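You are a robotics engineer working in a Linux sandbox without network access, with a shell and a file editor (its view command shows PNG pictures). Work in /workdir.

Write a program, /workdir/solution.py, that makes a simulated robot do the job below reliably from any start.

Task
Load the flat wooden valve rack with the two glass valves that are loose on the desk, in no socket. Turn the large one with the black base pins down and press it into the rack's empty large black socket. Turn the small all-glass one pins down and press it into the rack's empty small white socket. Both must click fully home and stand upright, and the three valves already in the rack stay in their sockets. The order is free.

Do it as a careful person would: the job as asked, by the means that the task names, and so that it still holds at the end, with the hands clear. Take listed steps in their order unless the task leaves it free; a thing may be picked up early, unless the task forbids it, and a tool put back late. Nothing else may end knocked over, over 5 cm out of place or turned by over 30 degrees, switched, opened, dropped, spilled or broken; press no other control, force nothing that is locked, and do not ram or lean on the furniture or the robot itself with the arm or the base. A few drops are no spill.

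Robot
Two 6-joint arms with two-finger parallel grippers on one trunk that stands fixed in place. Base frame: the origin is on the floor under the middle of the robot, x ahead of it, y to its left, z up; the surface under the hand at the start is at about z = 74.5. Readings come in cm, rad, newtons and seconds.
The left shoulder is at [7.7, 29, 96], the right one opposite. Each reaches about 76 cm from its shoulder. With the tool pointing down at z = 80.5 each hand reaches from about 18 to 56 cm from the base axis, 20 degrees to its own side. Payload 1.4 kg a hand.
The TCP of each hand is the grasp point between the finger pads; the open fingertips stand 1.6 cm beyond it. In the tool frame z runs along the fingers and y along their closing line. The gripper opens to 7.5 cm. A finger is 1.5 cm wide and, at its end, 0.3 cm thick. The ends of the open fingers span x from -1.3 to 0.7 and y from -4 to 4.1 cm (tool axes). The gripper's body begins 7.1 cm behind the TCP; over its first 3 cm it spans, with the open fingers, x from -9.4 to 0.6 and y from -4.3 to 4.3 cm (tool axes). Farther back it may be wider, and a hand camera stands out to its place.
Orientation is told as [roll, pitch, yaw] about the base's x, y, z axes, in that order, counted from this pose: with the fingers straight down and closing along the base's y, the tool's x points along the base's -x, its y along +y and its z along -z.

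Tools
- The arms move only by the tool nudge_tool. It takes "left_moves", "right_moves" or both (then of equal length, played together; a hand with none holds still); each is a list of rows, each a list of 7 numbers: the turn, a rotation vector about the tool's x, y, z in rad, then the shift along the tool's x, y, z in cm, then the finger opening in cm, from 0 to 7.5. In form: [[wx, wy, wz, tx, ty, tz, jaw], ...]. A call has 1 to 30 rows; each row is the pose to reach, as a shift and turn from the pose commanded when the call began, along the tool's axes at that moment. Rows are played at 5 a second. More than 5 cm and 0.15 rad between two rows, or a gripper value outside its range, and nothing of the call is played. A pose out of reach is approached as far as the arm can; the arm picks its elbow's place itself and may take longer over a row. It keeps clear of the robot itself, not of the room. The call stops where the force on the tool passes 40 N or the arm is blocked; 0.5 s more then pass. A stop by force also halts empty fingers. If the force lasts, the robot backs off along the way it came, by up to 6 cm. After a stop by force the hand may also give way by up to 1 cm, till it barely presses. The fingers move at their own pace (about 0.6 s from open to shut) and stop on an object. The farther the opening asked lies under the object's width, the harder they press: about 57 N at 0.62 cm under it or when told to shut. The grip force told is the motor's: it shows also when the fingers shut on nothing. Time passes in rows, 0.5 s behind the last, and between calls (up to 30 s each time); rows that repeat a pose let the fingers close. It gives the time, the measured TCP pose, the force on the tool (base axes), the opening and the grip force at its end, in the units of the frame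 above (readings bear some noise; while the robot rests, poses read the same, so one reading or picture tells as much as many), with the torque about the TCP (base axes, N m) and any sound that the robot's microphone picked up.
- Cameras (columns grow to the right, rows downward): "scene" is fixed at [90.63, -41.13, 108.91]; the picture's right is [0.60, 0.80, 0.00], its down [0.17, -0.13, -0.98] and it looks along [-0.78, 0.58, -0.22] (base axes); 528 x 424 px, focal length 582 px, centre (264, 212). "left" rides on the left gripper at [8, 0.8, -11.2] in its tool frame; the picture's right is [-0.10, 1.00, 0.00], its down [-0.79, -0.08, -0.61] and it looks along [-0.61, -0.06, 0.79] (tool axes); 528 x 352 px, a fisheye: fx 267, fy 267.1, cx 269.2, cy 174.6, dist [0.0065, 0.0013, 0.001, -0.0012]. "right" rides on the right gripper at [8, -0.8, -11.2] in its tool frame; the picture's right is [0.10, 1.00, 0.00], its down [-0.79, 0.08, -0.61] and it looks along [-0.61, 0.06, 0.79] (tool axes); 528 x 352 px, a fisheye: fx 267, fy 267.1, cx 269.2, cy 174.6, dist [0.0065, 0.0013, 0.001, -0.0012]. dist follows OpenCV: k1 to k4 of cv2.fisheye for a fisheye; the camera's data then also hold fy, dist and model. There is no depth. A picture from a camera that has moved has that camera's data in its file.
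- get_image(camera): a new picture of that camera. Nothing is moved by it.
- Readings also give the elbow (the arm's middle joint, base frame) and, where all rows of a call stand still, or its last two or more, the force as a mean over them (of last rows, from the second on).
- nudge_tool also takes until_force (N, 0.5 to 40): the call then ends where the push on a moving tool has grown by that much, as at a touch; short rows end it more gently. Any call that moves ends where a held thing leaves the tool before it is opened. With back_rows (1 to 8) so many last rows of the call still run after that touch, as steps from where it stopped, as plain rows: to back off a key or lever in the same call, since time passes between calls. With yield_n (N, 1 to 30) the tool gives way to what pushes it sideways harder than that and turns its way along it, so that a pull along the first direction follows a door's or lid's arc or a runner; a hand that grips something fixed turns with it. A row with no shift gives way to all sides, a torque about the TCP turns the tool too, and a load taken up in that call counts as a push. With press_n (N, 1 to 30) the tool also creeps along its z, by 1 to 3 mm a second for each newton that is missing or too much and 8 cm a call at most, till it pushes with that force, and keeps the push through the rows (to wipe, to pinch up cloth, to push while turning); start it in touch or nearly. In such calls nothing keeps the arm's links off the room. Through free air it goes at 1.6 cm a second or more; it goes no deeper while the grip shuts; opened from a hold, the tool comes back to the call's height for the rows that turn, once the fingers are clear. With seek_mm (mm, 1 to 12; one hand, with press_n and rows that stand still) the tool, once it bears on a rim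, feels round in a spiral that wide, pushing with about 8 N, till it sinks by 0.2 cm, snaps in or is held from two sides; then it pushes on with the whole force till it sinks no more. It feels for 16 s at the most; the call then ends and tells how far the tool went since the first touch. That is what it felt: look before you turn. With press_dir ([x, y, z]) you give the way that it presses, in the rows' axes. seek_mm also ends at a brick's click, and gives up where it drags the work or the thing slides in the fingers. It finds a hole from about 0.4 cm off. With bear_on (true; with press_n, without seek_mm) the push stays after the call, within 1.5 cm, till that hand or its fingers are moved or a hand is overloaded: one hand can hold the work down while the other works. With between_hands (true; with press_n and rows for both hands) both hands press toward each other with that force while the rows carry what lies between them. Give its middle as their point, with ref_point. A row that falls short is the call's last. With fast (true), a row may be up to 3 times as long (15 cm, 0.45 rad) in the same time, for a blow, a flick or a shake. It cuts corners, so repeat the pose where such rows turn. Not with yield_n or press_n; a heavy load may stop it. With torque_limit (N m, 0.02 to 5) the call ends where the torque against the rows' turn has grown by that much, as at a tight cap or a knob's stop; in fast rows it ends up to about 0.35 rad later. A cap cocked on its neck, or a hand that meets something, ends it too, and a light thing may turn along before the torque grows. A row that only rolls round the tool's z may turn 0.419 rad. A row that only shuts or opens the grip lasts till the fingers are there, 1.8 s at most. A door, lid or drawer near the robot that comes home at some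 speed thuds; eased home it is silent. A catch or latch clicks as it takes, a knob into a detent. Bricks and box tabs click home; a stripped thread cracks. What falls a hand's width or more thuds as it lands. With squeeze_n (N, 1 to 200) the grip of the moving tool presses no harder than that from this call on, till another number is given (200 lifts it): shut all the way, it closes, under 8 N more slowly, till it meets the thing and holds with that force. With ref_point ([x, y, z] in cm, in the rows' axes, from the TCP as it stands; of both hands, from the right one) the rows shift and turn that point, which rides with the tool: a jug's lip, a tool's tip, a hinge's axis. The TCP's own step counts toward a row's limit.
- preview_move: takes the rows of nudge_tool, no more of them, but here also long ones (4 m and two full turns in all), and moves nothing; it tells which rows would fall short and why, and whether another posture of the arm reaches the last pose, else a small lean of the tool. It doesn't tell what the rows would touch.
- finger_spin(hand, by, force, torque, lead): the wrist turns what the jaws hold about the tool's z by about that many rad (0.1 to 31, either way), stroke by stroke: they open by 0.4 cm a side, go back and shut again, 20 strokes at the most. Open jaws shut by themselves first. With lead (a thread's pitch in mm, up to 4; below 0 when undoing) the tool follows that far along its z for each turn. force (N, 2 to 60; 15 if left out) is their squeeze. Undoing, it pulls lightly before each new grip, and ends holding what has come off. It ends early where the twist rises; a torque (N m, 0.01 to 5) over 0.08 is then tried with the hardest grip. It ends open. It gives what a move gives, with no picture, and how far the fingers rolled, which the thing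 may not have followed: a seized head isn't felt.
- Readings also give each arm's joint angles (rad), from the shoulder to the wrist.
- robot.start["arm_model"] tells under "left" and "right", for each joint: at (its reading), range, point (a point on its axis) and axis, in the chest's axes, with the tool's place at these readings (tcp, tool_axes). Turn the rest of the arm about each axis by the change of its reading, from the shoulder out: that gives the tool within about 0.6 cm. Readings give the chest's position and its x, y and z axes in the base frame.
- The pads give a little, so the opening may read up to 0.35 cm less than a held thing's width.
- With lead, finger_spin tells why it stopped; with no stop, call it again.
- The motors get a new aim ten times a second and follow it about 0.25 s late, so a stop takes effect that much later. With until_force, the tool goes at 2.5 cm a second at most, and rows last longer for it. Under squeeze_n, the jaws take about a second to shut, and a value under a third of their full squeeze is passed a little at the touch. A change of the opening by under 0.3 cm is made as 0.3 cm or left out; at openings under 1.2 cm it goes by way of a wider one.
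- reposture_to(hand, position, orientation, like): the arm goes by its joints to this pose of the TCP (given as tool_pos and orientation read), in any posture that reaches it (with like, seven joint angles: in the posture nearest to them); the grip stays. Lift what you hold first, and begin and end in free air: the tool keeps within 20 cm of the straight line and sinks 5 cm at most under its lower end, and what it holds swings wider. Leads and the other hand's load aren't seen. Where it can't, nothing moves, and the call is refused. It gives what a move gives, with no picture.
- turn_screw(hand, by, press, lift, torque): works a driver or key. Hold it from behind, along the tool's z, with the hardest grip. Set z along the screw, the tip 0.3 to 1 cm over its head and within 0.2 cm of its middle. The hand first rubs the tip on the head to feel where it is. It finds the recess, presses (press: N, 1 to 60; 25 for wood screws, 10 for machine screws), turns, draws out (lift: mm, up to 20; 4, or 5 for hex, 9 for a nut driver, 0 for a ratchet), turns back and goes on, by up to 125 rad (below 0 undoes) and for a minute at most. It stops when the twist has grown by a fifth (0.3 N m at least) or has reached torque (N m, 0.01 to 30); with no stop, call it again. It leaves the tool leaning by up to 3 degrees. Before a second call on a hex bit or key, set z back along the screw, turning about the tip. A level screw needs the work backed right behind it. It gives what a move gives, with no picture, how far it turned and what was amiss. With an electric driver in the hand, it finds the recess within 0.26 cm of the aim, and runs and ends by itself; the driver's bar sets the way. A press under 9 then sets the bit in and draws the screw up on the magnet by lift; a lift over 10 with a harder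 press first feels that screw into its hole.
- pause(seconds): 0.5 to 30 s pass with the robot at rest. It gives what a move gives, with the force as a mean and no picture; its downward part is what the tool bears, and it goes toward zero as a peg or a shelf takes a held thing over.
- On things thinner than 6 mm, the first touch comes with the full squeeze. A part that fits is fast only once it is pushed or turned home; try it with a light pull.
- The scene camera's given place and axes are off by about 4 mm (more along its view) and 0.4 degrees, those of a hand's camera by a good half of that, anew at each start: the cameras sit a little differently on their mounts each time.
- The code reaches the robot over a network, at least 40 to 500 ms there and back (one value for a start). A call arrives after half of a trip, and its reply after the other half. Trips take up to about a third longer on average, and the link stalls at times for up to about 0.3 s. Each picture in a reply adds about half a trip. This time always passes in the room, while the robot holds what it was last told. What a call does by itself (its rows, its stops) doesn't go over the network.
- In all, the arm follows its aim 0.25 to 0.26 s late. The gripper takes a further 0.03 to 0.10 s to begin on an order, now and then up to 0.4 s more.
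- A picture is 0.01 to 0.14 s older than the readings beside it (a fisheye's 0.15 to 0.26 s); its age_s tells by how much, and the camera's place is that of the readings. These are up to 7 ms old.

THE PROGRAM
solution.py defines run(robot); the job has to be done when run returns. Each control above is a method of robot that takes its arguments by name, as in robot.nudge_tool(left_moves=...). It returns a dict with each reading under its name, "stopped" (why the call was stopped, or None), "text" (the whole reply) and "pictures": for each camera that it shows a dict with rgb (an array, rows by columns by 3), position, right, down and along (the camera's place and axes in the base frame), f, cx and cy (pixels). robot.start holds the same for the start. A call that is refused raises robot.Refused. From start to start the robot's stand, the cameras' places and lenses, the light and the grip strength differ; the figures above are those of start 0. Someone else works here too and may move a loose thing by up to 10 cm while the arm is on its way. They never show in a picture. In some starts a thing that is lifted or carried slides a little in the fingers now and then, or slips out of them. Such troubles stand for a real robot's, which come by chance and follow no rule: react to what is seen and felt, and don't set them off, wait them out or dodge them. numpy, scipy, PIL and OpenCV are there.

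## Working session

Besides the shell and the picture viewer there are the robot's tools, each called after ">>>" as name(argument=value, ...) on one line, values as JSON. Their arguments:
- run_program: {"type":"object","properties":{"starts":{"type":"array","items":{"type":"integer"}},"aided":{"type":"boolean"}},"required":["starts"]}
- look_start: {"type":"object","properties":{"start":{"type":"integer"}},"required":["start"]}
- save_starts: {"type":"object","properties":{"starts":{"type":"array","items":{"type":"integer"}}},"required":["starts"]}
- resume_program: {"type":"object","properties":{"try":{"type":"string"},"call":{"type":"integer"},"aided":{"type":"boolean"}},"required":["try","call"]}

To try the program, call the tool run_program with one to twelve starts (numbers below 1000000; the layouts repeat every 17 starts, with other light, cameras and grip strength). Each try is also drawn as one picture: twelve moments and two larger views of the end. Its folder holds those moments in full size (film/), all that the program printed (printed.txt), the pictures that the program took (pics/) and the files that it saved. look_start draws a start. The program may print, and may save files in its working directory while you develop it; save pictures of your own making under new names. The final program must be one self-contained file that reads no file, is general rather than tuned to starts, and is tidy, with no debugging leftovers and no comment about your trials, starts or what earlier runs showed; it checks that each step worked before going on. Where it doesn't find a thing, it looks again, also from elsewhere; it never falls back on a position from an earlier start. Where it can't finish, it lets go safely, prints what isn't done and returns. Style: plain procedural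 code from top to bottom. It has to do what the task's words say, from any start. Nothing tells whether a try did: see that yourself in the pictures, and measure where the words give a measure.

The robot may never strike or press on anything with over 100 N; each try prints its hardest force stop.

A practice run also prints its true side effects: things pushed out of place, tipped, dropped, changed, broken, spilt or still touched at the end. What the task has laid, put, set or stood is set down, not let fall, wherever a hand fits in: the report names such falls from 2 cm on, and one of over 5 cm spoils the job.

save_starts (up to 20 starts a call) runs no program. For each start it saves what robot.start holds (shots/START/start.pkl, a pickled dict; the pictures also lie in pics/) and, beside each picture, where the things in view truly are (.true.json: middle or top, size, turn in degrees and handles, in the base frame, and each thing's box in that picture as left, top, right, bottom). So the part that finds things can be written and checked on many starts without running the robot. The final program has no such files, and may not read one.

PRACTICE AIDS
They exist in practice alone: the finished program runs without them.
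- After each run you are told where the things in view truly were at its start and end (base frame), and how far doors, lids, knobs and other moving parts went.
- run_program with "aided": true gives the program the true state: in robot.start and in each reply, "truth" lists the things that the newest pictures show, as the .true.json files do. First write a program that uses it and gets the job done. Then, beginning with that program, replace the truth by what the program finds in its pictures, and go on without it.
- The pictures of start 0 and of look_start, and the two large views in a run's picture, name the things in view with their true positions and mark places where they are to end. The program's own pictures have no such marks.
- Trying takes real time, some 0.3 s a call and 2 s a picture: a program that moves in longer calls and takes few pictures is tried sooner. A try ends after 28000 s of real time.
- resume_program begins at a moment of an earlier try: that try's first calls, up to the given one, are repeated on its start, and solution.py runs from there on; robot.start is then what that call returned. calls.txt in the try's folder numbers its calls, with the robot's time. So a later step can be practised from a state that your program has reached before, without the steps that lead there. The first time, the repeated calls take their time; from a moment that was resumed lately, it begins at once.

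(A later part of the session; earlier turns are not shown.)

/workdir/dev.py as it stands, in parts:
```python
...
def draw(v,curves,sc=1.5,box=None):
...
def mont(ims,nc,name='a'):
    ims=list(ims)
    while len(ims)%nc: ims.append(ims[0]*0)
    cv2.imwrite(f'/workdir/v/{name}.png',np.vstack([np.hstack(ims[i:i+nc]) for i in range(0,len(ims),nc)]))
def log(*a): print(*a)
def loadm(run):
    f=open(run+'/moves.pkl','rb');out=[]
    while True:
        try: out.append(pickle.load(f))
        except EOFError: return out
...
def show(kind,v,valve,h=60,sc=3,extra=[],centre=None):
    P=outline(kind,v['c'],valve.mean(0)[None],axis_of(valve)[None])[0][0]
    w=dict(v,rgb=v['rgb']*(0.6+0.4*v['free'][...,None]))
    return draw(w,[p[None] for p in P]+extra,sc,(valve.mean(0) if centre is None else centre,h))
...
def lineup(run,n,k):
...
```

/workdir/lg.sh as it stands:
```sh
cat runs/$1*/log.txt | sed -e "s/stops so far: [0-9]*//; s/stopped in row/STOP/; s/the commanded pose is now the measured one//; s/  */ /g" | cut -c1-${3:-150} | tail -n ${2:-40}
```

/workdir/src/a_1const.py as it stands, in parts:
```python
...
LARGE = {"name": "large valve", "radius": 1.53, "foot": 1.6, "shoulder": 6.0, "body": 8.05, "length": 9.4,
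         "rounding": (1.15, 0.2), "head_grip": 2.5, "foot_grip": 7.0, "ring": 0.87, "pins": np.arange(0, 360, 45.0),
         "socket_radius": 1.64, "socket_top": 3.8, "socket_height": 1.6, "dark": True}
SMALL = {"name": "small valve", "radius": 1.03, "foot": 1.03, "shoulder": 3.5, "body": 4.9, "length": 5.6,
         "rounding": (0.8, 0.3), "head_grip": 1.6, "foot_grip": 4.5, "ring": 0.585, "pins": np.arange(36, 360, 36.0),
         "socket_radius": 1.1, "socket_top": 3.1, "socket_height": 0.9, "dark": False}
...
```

```bash
cd /workdir; for s in 1 2; do echo == $s; sh lg.sh 027_start$s 2000 140 | grep -v '^#' | grep -v '^ descend' | grep -v '^ press [59] '; done
```

```text
== 1
socket [52.17 14.23 78.33 44.34] [ 1.26 0.77 1.16 13.37 0.65 -0.19]
socket [ 52.47 3.24 77.68 233.62] [8.8 0.73 0.48 0.5 0.12 0.95]
find large valve False 4989 [37.15 11.46 79.3 ] [-0. 0. 1.] [0.61 0.27 0.21 0.24]
find small valve False 7807 [36.9 -2.5 77.39] [-0. 0. 1.] [0.59 0.25 0.26 0.27]
pick -0.02 right foot 45 20
 near [36.98 11.73 79.31] [-0. 0. 1.] 0.64
 near [36.97 11.72 79.36] [-0. -0. 1.] 0.67
gaps 666666666666666666666666666666666666 22
handover [35.61 13.48 91.23] [ 0.19 -0.98 0.02] 0.32 0.25
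 offered [[-0.27 0.2 0.67] [-0.47 1.25 0.69]] 0.56
 anchors [ 0.08 0.13 -0.12 -0.32] 15.32 [-0.17 0.31 -0.13 0.97] 12.41
 lined [[-0.02 -0.12 0. ] [ 0.46 -0.15 -0.21]] [-3.46 1.22] 0.55 mid [-0.5 -0.11 7.72] ROLL 0.18
 anchors [ 0.05 -0.04 -0.09 45.58] 16.92 [-0.1 0.46 -0.11 -1.34] 13.06
 lined [[ 0.02 -0.02 0.04] [-0. -0.03 0.05]] [-0.14 -0.01] 0.58 mid [-0.13 0.1 7.67] ROLL -0.01
 spot [0. 0. 0.]
 touch [ 0.35 -0.2 0.01]
 seated [[-0.21 0.02 0.11] [-0.49 0.15 0.12]] 0.47
pick -0.11 right foot 30 20
 near [36.49 -2.57 77.39] [-0. 0. 1.] 0.59
 near [36.85 -2.36 77.13] [0. 0. 1.] 0.53
gaps 211111110246411011011011464201111111 25
handover [36.36 14.76 88.11] [ 0.25 -0.95 0.17] 0.36 0.22
 offered [[-0.57 0.13 1.13] [-0.2 0.19 0.94]] 0.62
 anchors [ 0.12 0.05 -0.04 -0.02] 14.25 [-0.28 0.2 -0.4 -0.85] 8.75
 lined [[ 0.46 -0.04 -0.35] [ 0.42 -0.04 -0.33]] [ 0.43 -0.06] 0.57 mid [-0.65 0.24 5.94] ROLL 0.16
 anchors [ 0.01 -0.03 0. -0.11] 14.31 [-0.33 0.2 -0.36 0.92] 8.87
 lined [[ 0.06 -0.01 -0.07] [-0.12 -0. 0.01]] [ 1.31 -0.6 ] 0.56 mid [-0.17 0.15 5.56] ROLL 0.07
 spot [0. 0. 0.]
 touch [-0.09 0.01 -0.19]
 spot [-0.02 0.08 0. ]
 touch [ 0.11 -0.19 -0.08]
 spot [-0.12 0. 0. ]
 touch [-0.05 -0.07 -0.17]
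 spot [0.12 0.02 0. ]
 touch [-0.09 -0.14 -0.09]
 spot [-0.1 -0.06 0. ]
 touch [ 0.05 0.11 -0.17]
 spot [0.02 0.04 0. ]
 touch [ 0.1 -0.01 -0.1 ]
 spot [ 0.08 -0.16 0. ]
 touch [ 0.1 -0.04 -0.1 ]
 spot [0.12 0.12 0. ]
 touch [-0.07 -0.03 -0.11]
 spot [-0.04 -0.22 0. ]
 touch [ 0.14 0.05 -0.18]
 spot [0.08 0.06 0. ]
 touch [-0.17 0.03 -0.17]
 anchors [ 0.05 0.02 0.04 -0.58] 14.30 [-0.21 0.08 -0.41 -0.87] 8.71
 lined [[ 0.1 0.06 -0.15] [ 0.19 0.07 -0.19]] [-1.06 0.51] 0.53 mid [-0.07 0.19 5.69] ROLL -0.14
 anchors [-0.02 -0. -0.03 0.11] 14.23 [ -0.19 0.08 -0.38 178.67] 8.66
 lined [[ 0.09 0.04 -0.06] [-0.08 0.02 0.02]] [ 1.64 -1.27] 0.51 mid [-0.08 0.03 5.87] ROLL -0.11
 spot [0. 0. 0.]
 touch [-0.03 -0.18 -0.13]
 spot [0.06 0.06 0. ]
 touch [-0.01 -0.21 -0.16]
 spot [ 0.1 -0.06 0. ]
 touch [ 0.02 -0. -0.1 ]
 spot [-0.12 0.08 0. ]
 touch [ 0.3 -0.19 -0.13]
 spot [-0.02 -0.16 0. ]
 touch [ 0.18 -0.25 0.01]
 spot [-0.18 0.02 0. ]
 touch [ 0.03 0.03 -0.08]
 spot [-0.16 0. 0. ]
 touch [ 0.24 -0.14 -0.11]
 spot [-0.16 -0.02 0. ]
 touch [-0. -0.22 -0.07]
 spot [ 0.08 -0.18 0. ]
 touch [-0.02 -0.17 -0.03]
 press 12 [-0.06 0.06 -0.58] 0.55
 press 15 [-0.14 0.13 -0.75] 0.72
 press 18 [-0.24 0.22 -1.16] 1.13
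 seated [[ 0.09 -0.29 -0.15] [-0.09 0.03 -0.14]] 0.57
== 2
socket [53.14 10.15 78.28 0.55] [ 0.97 1.05 1.44 0.29 12.26 1.2 ]
socket [ 53.67 -0.81 77.6 232.61] [ 7.75 0.46 0.95 0.54 1.13 -0.01]
find large valve False 4207 [38.22 7.09 79.22] [-0. 0. 1.] [0.6 0.28 0.21 0.24]
find small valve False 7928 [38.26 -6.79 77.39] [0. 0. 1.] [0.6 0.22 0.24 0.22]
pick -0.02 right foot 45 20
 near [38.03 7.43 79.17] [-0. 0. 1.] 0.63
 near [38. 7.45 79.22] [-0. -0. 1.] 0.65
gaps 666666666666666666666666666666666666 22
handover [35.61 13.48 91.21] [ 0.18 -0.98 0.03] 0.32 0.30
 offered [[-0.55 0.16 0.97] [-0.65 0.3 1.01]] 0.59
 anchors [ 0.08 -0.01 -0.11 0.01] 13.39 [-0.07 0.46 -0.12 -0.38] 13.33
 lined [[ 0.27 0.15 -0.18] [ 0.56 0.18 -0.3 ]] [-1.81 1.09] 0.55 mid [-0.54 0.5 7.77] ROLL 0.11
 anchors [ 0.07 -0.02 -0.07 44.87] 13.66 [ 0.03 0.64 -0.15 -1.69] 13.51
 lined [[ 0.29 -0.07 0.07] [-0.18 -0.06 0.26]] [ 2.4 -1.38] 0.55 mid [-0.18 -0.07 7.32] ROLL -0.39
 anchors [-0.03 -0. 0. -0.36] 14.51 [-0.04 0.62 -0.12 44.13] 13.74
 lined [[-0.07 -0.03 -0. ] [ 0.04 -0. -0.04]] [-0.72 0.47] 0.53 mid [0.05 0.01 7.77] ROLL 0.02
 spot [0. 0. 0.]
 touch [ 0.08 0.04 -0.59]
 press 12 [-0.13 0.14 -1.67] 1.32
 press 15 [-0.18 0.19 -1.73] 1.38
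 press 18 [-0.25 0.24 -1.8 ] 1.45
 press 21 [-0.36 0.2 -1.88] 1.53
 seated [[-0.41 0.3 -0.34] [-0.58 0.5 -0.34]] 0.43
pick -0.29 left foot 315 20
 near [38.05 -7.23 77.33] [-0. -0. 1.] 0.51
 near [38.2 -7.34 77.16] [-0. -0. 1.] 0.51
gaps 632110112213531100000113531221101123 31
handover [35. -7.24 90.79] [-0.08 0.96 0.26] 0.36 0.24
 offered [[-0.05 -0.26 0.58] [ 0.03 0.09 0.52]] 0.60
 anchors [ 0.06 0.04 -0.08 1.35] 12.39 [-0.18 -0.32 -0.17 69.76] 6.83
 lined [[0.17 0.01 0.27] [0.17 0.01 0.27]] [-0.19 -0.23] 0.45 mid [-0.09 -0.12 5.6 ] ROLL -0.12
 anchors [-0.01 -0. -0.02 -0.33] 12.91 [-0.43 -0.13 0. -0.66] 7.07
 lined [[ 0.31 0.01 -0.17] [-0.1 -0. 0.05]] [4.23 2.75] 0.46 mid [-0.04 -0.09 5.85] ROLL 0.21
 anchors [ 0.05 0.06 -0.04 -0.8 ] 12.52 [-0.17 -0.46 -0.12 0.11] 7.04
 lined [[-0.6 0.06 0.09] [-0.74 0.06 0.16]] [1.28 0.59] 0.48 mid [0.45 0.43 6. ] ROLL -0.11
 anchors [-0.03 -0.05 0.02 1.55] 12.13 [ 0.08 -0.56 -0.26 107.2 ] 7.03
 lined [[ 0.27 -0.09 -0.05] [ 0.63 -0.09 -0.23]] [-3.6 -2.09] 0.46 mid [-0.36 -0.3 5.53] ROLL 0.17
 spot [0. 0. 0.]
 touch [ 0.04 0.02 -0.04]
 spot [-0.08 0.04 0. ]
 touch [ 0.12 0.09 -0.04]
 spot [-0.08 -0.12 0. ]
 touch [-0.15 0.08 0.02]
 spot [0.1 0.12 0. ]
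 touch [0.04 0.22 0.07]
 spot [-0.18 0. 0. ]
 touch [0.12 0.05 0.04]
 spot [ 0.16 -0.1 0. ]
 touch [ 0.05 -0.05 0.04]
 spot [-0.06 0.2 0. ]
 touch [0.08 0.04 0.06]
 spot [0.22 0.02 0. ]
 touch [-0.02 0.21 0.07]
 spot [-0.18 -0.12 0. ]
 touch [0.14 0. 0.05]
 spot [0.1 0.22 0. ]
 touch [0.08 0.02 0.07]
 anchors [ 0.07 0.06 0.01 -0.83] 12.65 [-0.19 -0.15 -0.03 70.4 ] 7.10
 lined [[ 0.5 0.03 -0.25] [ 0.08 0.04 -0.04]] [3.82 2.73] 0.44 mid [-0.34 -0.27 5.72] ROLL 0.26
 anchors [ 0.03 -0.03 0.12 -0.05] 13.53 [-0.16 -0.18 -0.17 71.49] 6.84
 lined [[-0.58 -0.01 0.41] [-0.01 -0.02 0.12]] [-5.38 -3.71] 0.55 mid [0.34 0.27 5.43] ROLL -0.29
 anchors [-0. 0.01 -0.1 0.36] 12.79 [-0.11 -0.21 -0.1 71.14] 6.82
 lined [[-0.21 0.09 0.35] [-0.22 0.09 0.35]] [0.23 0.57] 0.45 mid [0.29 0.27 5.96] ROLL 0.32
 anchors [-0. -0.02 0.03 0.06] 12.61 [-0.14 -0.18 -0.12 72.88] 6.92
 lined [[ 0.22 -0.11 -0.32] [ 0.39 -0.1 -0.43]] [-1.83 -1.34] 0.52 mid [-0.34 -0.3 5.85] ROLL -0.26
 spot [0. 0. 0.]
 touch [-0.09 -0.05 -0.23]
 spot [-0.04 -0.02 0. ]
 touch [-0.06 0.02 -0.17]
 press 12 [-0.26 -0.09 -0.72] 0.55
 press 15 [-0.43 -0.18 -0.93] 0.76
 press 18 [-0.51 -0.19 -1.3 ] 1.13
 seated [[ 0.36 0.19 -0.3 ] [ 0.37 -0.04 -0.29]] 0.48
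```

```bash
cd /workdir; cat > p14.py <<'E'
from dev import *
import re
run=sys.argv[1]
d=glob.glob('runs/%s*'%run)[0]
M=loadm(d);lines=open(d+'/log.txt').read().split('\n')
# walk log: '#n x t=' lines correspond to moves
k=0;last=None;sock=None
for l in lines:
    if re.match(r'#\d+ [lr] t=',l):
        r=M[k][3];k+=1
        T={t['name']:t for t in r.get('truth') or []}
        last=T
    elif l.startswith('    touch') or l.startswith('    press 9'):
        if 'driver valve' in last:
            t=last['driver valve'];s=last.get('right noval rack socket')
            print(l[:42].ljust(42),t['centre'],t['tilt'],s and s['centre'],{k:v for k,v in t.items() if k not in('centre','tilt','name','size','box','box_px','foot_top_z')})
E
python p14.py 027_start0 | cut -c1-170 | head -40
```

```text
    touch [ 0.04 -0.15 -0.68]              [38.0, -12.0, 77.3] 180 [53.5, -6.0, 77.1] {'yaw': -90.0}
    press 9 [-0.21  0.1  -1.61] 1.26       [38.0, -12.0, 77.3] 180 [53.5, -6.0, 77.1] {'yaw': -90.0}
    touch [-0.05  0.19 -0.13]              [53.6, -6.0, 80.3] 2 [53.5, -6.0, 77.1] {'yaw': 15.0}
    press 9 [-0.14  0.04 -0.34] 0.21       [53.6, -6.0, 80.3] 2 [53.5, -6.0, 77.1] {'yaw': 15.0}
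    touch [-0.04 -0.07 -0.03]              [53.6, -6.0, 80.4] 3 [53.5, -6.0, 77.1] {'yaw': 15.0}
    press 9 [-0.14 -0.11 -0.31] 0.28       [53.6, -6.0, 80.3] 3 [53.5, -6.0, 77.1] {'yaw': 15.0}
    touch [-0.07 -0.05 -0.05]              [53.6, -6.0, 80.4] 2 [53.5, -6.0, 77.1] {'yaw': 15.0}
    press 9 [-0.19 -0.04 -0.35] 0.30       [53.6, -6.0, 80.2] 3 [53.5, -6.0, 77.1] {'yaw': 15.0}
    touch [0.29 0.19 0.01]                 [53.9, -5.8, 80.4] 2 [53.5, -6.0, 77.1] {'yaw': 15.0}
    press 9 [ 0.19  0.12 -0.13] 0.14       [53.9, -5.8, 80.4] 2 [53.5, -6.0, 77.1] {'yaw': 15.0}
    touch [-0.09 -0.09 -0.04]              [53.5, -5.9, 80.4] 3 [53.5, -6.0, 77.1] {'yaw': 15.0}
    press 9 [-0.24  0.01 -0.2 ] 0.16       [53.5, -5.9, 80.4] 3 [53.5, -6.0, 77.1] {'yaw': 15.0}
    touch [ 0.06  0.01 -0.06]              [53.6, -6.1, 80.4] 3 [53.6, -6.0, 77.1] {'yaw': 15.0}
    press 9 [-0.13  0.14 -0.22] 0.16       [53.6, -6.1, 80.4] 3 [53.6, -6.0, 77.1] {'yaw': 15.0}
    touch [-0.03  0.05  0.02]              [53.8, -6.3, 80.4] 3 [53.6, -6.0, 77.1] {'yaw': 15.0}
    press 9 [-0.1  -0.1  -0.14] 0.16       [53.8, -6.3, 80.4] 2 [53.6, -6.0, 77.1] {'yaw': 15.0}
    touch [-0.05  0.23 -0.09]              [53.7, -6.0, 80.3] 3 [53.6, -6.0, 77.1] {'yaw': 16.0}
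    press 9 [-0.18  0.14 -0.35] 0.25       [53.7, -6.0, 80.3] 3 [53.6, -6.0, 77.1] {'yaw': 16.0}
    touch [ 0.17  0.11 -0.09]              [53.7, -5.9, 80.3] 3 [53.5, -6.0, 77.1] {'yaw': 15.0}
    press 9 [ 0.01  0.07 -0.34] 0.25       [53.6, -5.9, 80.3] 2 [53.5, -6.0, 77.1] {'yaw': 16.0}
    touch [ 0.05  0.1  -0.01]              [53.8, -5.8, 80.4] 2 [53.5, -6.0, 77.1] {'yaw': 16.0}
    press 9 [-0.05  0.06 -0.14] 0.13       [53.8, -5.8, 80.4] 3 [53.5, -6.0, 77.1] {'yaw': 15.0}
    touch [-0.13  0.1  -0.04]              [53.6, -6.0, 80.4] 0 [53.5, -6.0, 77.1] {'yaw': 15.0}
    press 9 [-0.22 -0.   -0.31] 0.27       [53.6, -6.0, 80.3] 0 [53.5, -6.0, 77.1] {'yaw': 15.0}
    touch [ 0.02 -0.01 -0.08]              [53.6, -6.0, 80.3] 0 [53.5, -6.0, 77.1] {'yaw': 16.0}
    press 9 [-0.15  0.02 -0.31] 0.23       [53.6, -6.0, 80.3] 0 [53.6, -6.0, 77.1] {'yaw': 16.0}
    touch [-0.17  0.05 -0.  ]              [53.6, -6.2, 80.4] 1 [53.5, -6.0, 77.1] {'yaw': 15.0}
    press 9 [-0.29 -0.06 -0.17] 0.16       [53.6, -6.2, 80.4] 1 [53.5, -6.0, 77.1] {'yaw': 15.0}
    touch [ 0.04 -0.06  0.  ]              [53.7, -6.1, 80.4] 0 [53.5, -6.0, 77.1] {'yaw': 16.0}
    press 9 [-0.16 -0.02 -0.2 ] 0.21       [53.7, -6.1, 80.4] 0 [53.5, -6.0, 77.1] {'yaw': 16.0}
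    touch [0.01 0.11 0.02]                 [53.6, -5.8, 80.4] 0 [53.5, -6.0, 77.1] {'yaw': 16.0}
    press 9 [-0.13  0.02 -0.19] 0.20       [53.6, -5.8, 80.4] 0 [53.5, -6.0, 77.1] {'yaw': 16.0}
    touch [ 0.01  0.06 -0.06]              [53.5, -6.0, 80.4] 0 [53.5, -6.0, 77.1] {'yaw': 16.0}
    press 9 [-0.17  0.1  -0.36] 0.29       [53.5, -6.0, 80.3] 0 [53.5, -6.0, 77.1] {'yaw': 16.0}
    touch [-0.04  0.14 -0.01]              [53.8, -5.8, 80.4] 0 [53.5, -6.0, 77.1] {'yaw': 16.0}
    press 9 [-0.14  0.05 -0.18] 0.17       [53.8, -5.8, 80.4] 0 [53.5, -6.0, 77.1] {'yaw': 16.0}
    touch [-0.19  0.02 -0.09]              [53.6, -6.0, 80.4] 1 [53.5, -6.0, 77.1] {'yaw': 16.0}
    press 9 [-0.34  0.02 -0.35] 0.26       [53.6, -6.0, 80.2] 1 [53.5, -6.0, 77.1] {'yaw': 16.0}
    touch [0.07 0.06 0.01]                 [53.8, -6.1, 80.4] 0 [53.5, -6.0, 77.1] {'yaw': 16.0}
    press 9 [-0.05  0.02 -0.18] 0.19       [53.8, -6.1, 80.4] 1 [53.5, -6.0, 77.1] {'yaw': 16.0}
```

```bash
cd /workdir; for s in 1 2; do python p14.py 027_start$s | grep press | cut -c11-90; echo; done; sh lg.sh 027_start1 2000 170 | grep -A8 'touch \[ 0.35' 
```

```text
9 [-0.23  0.1  -0.42] 0.23       [53.4, 4.1, 80.3] 1 [53.5, 4.0, 77.1] {'yaw': 2
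9 [ 0.01 -0.08 -0.25] 0.17       [53.6, 4.0, 80.4] 2 [53.5, 4.0, 77.1] {'yaw': 2
9 [-0.13  0.07 -0.44] 0.27       [53.4, 4.1, 80.3] 2 [53.5, 4.0, 77.1] {'yaw': 2
9 [-0.11  0.07 -0.3 ] 0.21       [53.6, 4.1, 80.4] 2 [53.5, 4.0, 77.1] {'yaw': 2
9 [-0.12  0.13 -0.43] 0.26       [53.4, 4.1, 80.3] 2 [53.5, 4.0, 77.1] {'yaw': 2
9 [-0.05  0.02 -0.28] 0.18       [53.6, 4.1, 80.4] 2 [53.5, 4.0, 77.1] {'yaw': 2
9 [-0.05 -0.04 -0.28] 0.18       [53.7, 3.8, 80.4] 1 [53.5, 4.0, 77.1] {'yaw': 2
9 [-0.13  0.17 -0.33] 0.21       [53.6, 4.3, 80.4] 1 [53.5, 4.0, 77.1] {'yaw': 2
9 [ 0.    0.05 -0.47] 0.29       [53.6, 3.9, 80.3] 3 [53.5, 4.0, 77.1] {'yaw': 2
9 [-0.26  0.07 -0.35] 0.18       [53.4, 4.2, 80.4] 3 [53.5, 4.0, 77.1] {'yaw': 2
9 [-0.09 -0.02 -0.38] 0.25       [53.6, 3.9, 80.2] 4 [53.5, 4.0, 77.1] {'yaw': 2
9 [-0.11 -0.07 -0.4 ] 0.25       [53.7, 3.9, 80.2] 4 [53.5, 4.0, 77.1] {'yaw': 2
9 [-0.09  0.04 -0.42] 0.31       [53.7, 3.9, 80.2] 5 [53.5, 4.0, 77.1] {'yaw': 2
9 [ 0.17 -0.15 -0.4 ] 0.27       [53.7, 3.9, 80.2] 6 [53.5, 4.0, 77.1] {'yaw': 2
9 [ 0.14 -0.09 -0.18] 0.19       [53.8, 3.6, 80.5] 6 [53.5, 4.0, 77.1] {'yaw': 2
9 [-0.08  0.06 -0.28] 0.20       [53.4, 4.0, 80.4] 7 [53.5, 4.0, 77.1] {'yaw': 2
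9 [ 0.16 -0.02 -0.4 ] 0.29       [53.7, 3.9, 80.3] 5 [53.5, 4.0, 77.1] {'yaw': 2
9 [-0.07 -0.04 -0.26] 0.19       [53.5, 3.9, 80.4] 6 [53.5, 4.0, 77.1] {'yaw': 2
9 [-0.02  0.07 -0.42] 0.39       [53.7, 3.8, 80.2] 6 [53.5, 4.0, 77.1] {'yaw': 2

9 [-0.09  0.12 -1.59] 1.24       [38.0, -7.0, 77.3] 180 [53.5, -1.0, 77.1] {'yaw
9 [-0.11 -0.01 -0.29] 0.25       [53.5, -1.0, 80.2] 0 [53.5, -1.0, 77.1] {'yaw':
9 [-0.01 -0.02 -0.3 ] 0.26       [53.5, -1.0, 80.3] 1 [53.5, -1.0, 77.1] {'yaw':
9 [-0.19 -0.09 -0.13] 0.15       [53.4, -1.2, 80.4] 1 [53.5, -1.0, 77.1] {'yaw':
9 [-0.09  0.07 -0.1 ] 0.17       [53.7, -0.9, 80.4] 0 [53.5, -1.0, 77.1] {'yaw':
9 [-0.03  0.02 -0.12] 0.16       [53.4, -1.0, 80.4] 1 [53.6, -1.0, 77.1] {'yaw':
9 [-0.1  -0.12 -0.12] 0.16       [53.7, -1.2, 80.4] 1 [53.6, -1.0, 77.1] {'yaw':
9 [-0.08 -0.01 -0.11] 0.17       [53.5, -0.8, 80.4] 1 [53.6, -1.0, 77.1] {'yaw':
9 [-0.07  0.03 -0.13] 0.20       [53.8, -1.0, 80.4] 1 [53.6, -1.0, 77.1] {'yaw':
9 [-0.05 -0.05 -0.13] 0.18       [53.4, -1.1, 80.4] 1 [53.6, -1.0, 77.1] {'yaw':
9 [-0.12 -0.02 -0.12] 0.19       [53.6, -0.8, 80.4] 1 [53.6, -1.0, 77.1] {'yaw':
9 [-0.27 -0.1  -0.52] 0.29       [53.5, -1.1, 80.2] 3 [53.6, -1.0, 77.1] {'yaw':
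9 [-0.22 -0.07 -0.51] 0.34       [53.5, -1.0, 80.2] 3 [53.6, -1.0, 77.1] {'yaw':

 touch [ 0.35 -0.2 0.01]
#65 l t=176 [52.44 14.3 83.81] F [-6.4, -0.9, -0.2] j 2.96 ([53.0, 15.0, 81.7], 0) heard: snap
 press 5 [-0.17 -0.03 -1.24] 1.26
#66 l t=178 [52.48 14.3 83.79] F [0.4, -2.1, 4.1] j 2.96 ([53.0, 15.0, 81.7], 0)
#67 l t=179 [52.49 14.3 83.84] F [-2.0, -1.0, 1.0] j 2.96 ([53.0, 15.0, 81.7], 0)
#68 l t=180 [52.5 14.31 83.89] F [-2.3, -1.2, -0.3] j 2.96 ([53.0, 15.0, 81.7], 0)
#69 l t=182 [52.52 14.35 83.9 ] F [-2.2, -1.0, -0.4] j 4.56 ([53.0, 15.0, 81.7], 0)
#70 l t=184 [49.41 15.26 89.71] F [-0.1, 0.0, -1.5] j 4.56 ([53.0, 15.0, 81.7], 0)
#71 l t=186 [48.62 15.47 91.33] F [0.1, 0.0, -1.8] j 7.46 ([53.0, 15.0, 81.7], 0)
```

```bash
cd /workdir; ls runs/027_start2 | grep line_up | tr '\n' ' '; cat > p15.py <<'E'
from dev import *
run=sys.argv[1];k=SMALL if sys.argv[2]=='s' else LARGE
ims=[]
for n in map(int,sys.argv[3:]):
    views,held,info,(own,side,V,s)=lineup(run,n,k)
    print(*info)
    ims+=[show(k,side,V,h=45,sc=3),draw(side,[],3,(V.mean(0),45)),show(k,own,V,h=90,sc=1.5),draw(own,[],1.5,(V.mean(0),90))]
mont(ims,4)
E

```

```text
s020_left_line_up.pkl s021_right_line_up.pkl s022_left_line_up.pkl s023_right_line_up.pkl s024_left_line_up.pkl s025_right_line_up.pkl s033_right_line_up.pkl s034_left_line_up.pkl s035_right_line_up.pkl s036_left_line_up.pkl s037_right_line_up.pkl s038_left_line_up.pkl s039_right_line_up.pkl s040_left_line_up.pkl s041_right_line_up.pkl s042_left_line_up.pkl s043_right_line_up.pkl s044_left_line_up.pkl s045_right_line_up.pkl s046_left_line_up.pkl s047_right_line_up.pkl s048_left_line_up.pkl 
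```

```bash
cd /workdir; python p15.py 027_start2 s 35 37 41 43
```

```text
35 12.9 7.1 err [-0.13 -0.1  -0.1 ] tilt 5.1 2 0.46
37 12.5 7.0 err [0.35 0.23 0.15] tilt 1.3 4 0.48
41 12.7 7.1 err [-0.24 -0.17 -0.03] tilt 4.7 1 0.44
43 13.5 6.8 err [ 0.05 -0.02 -0.12] tilt 6.6 6 0.55
```

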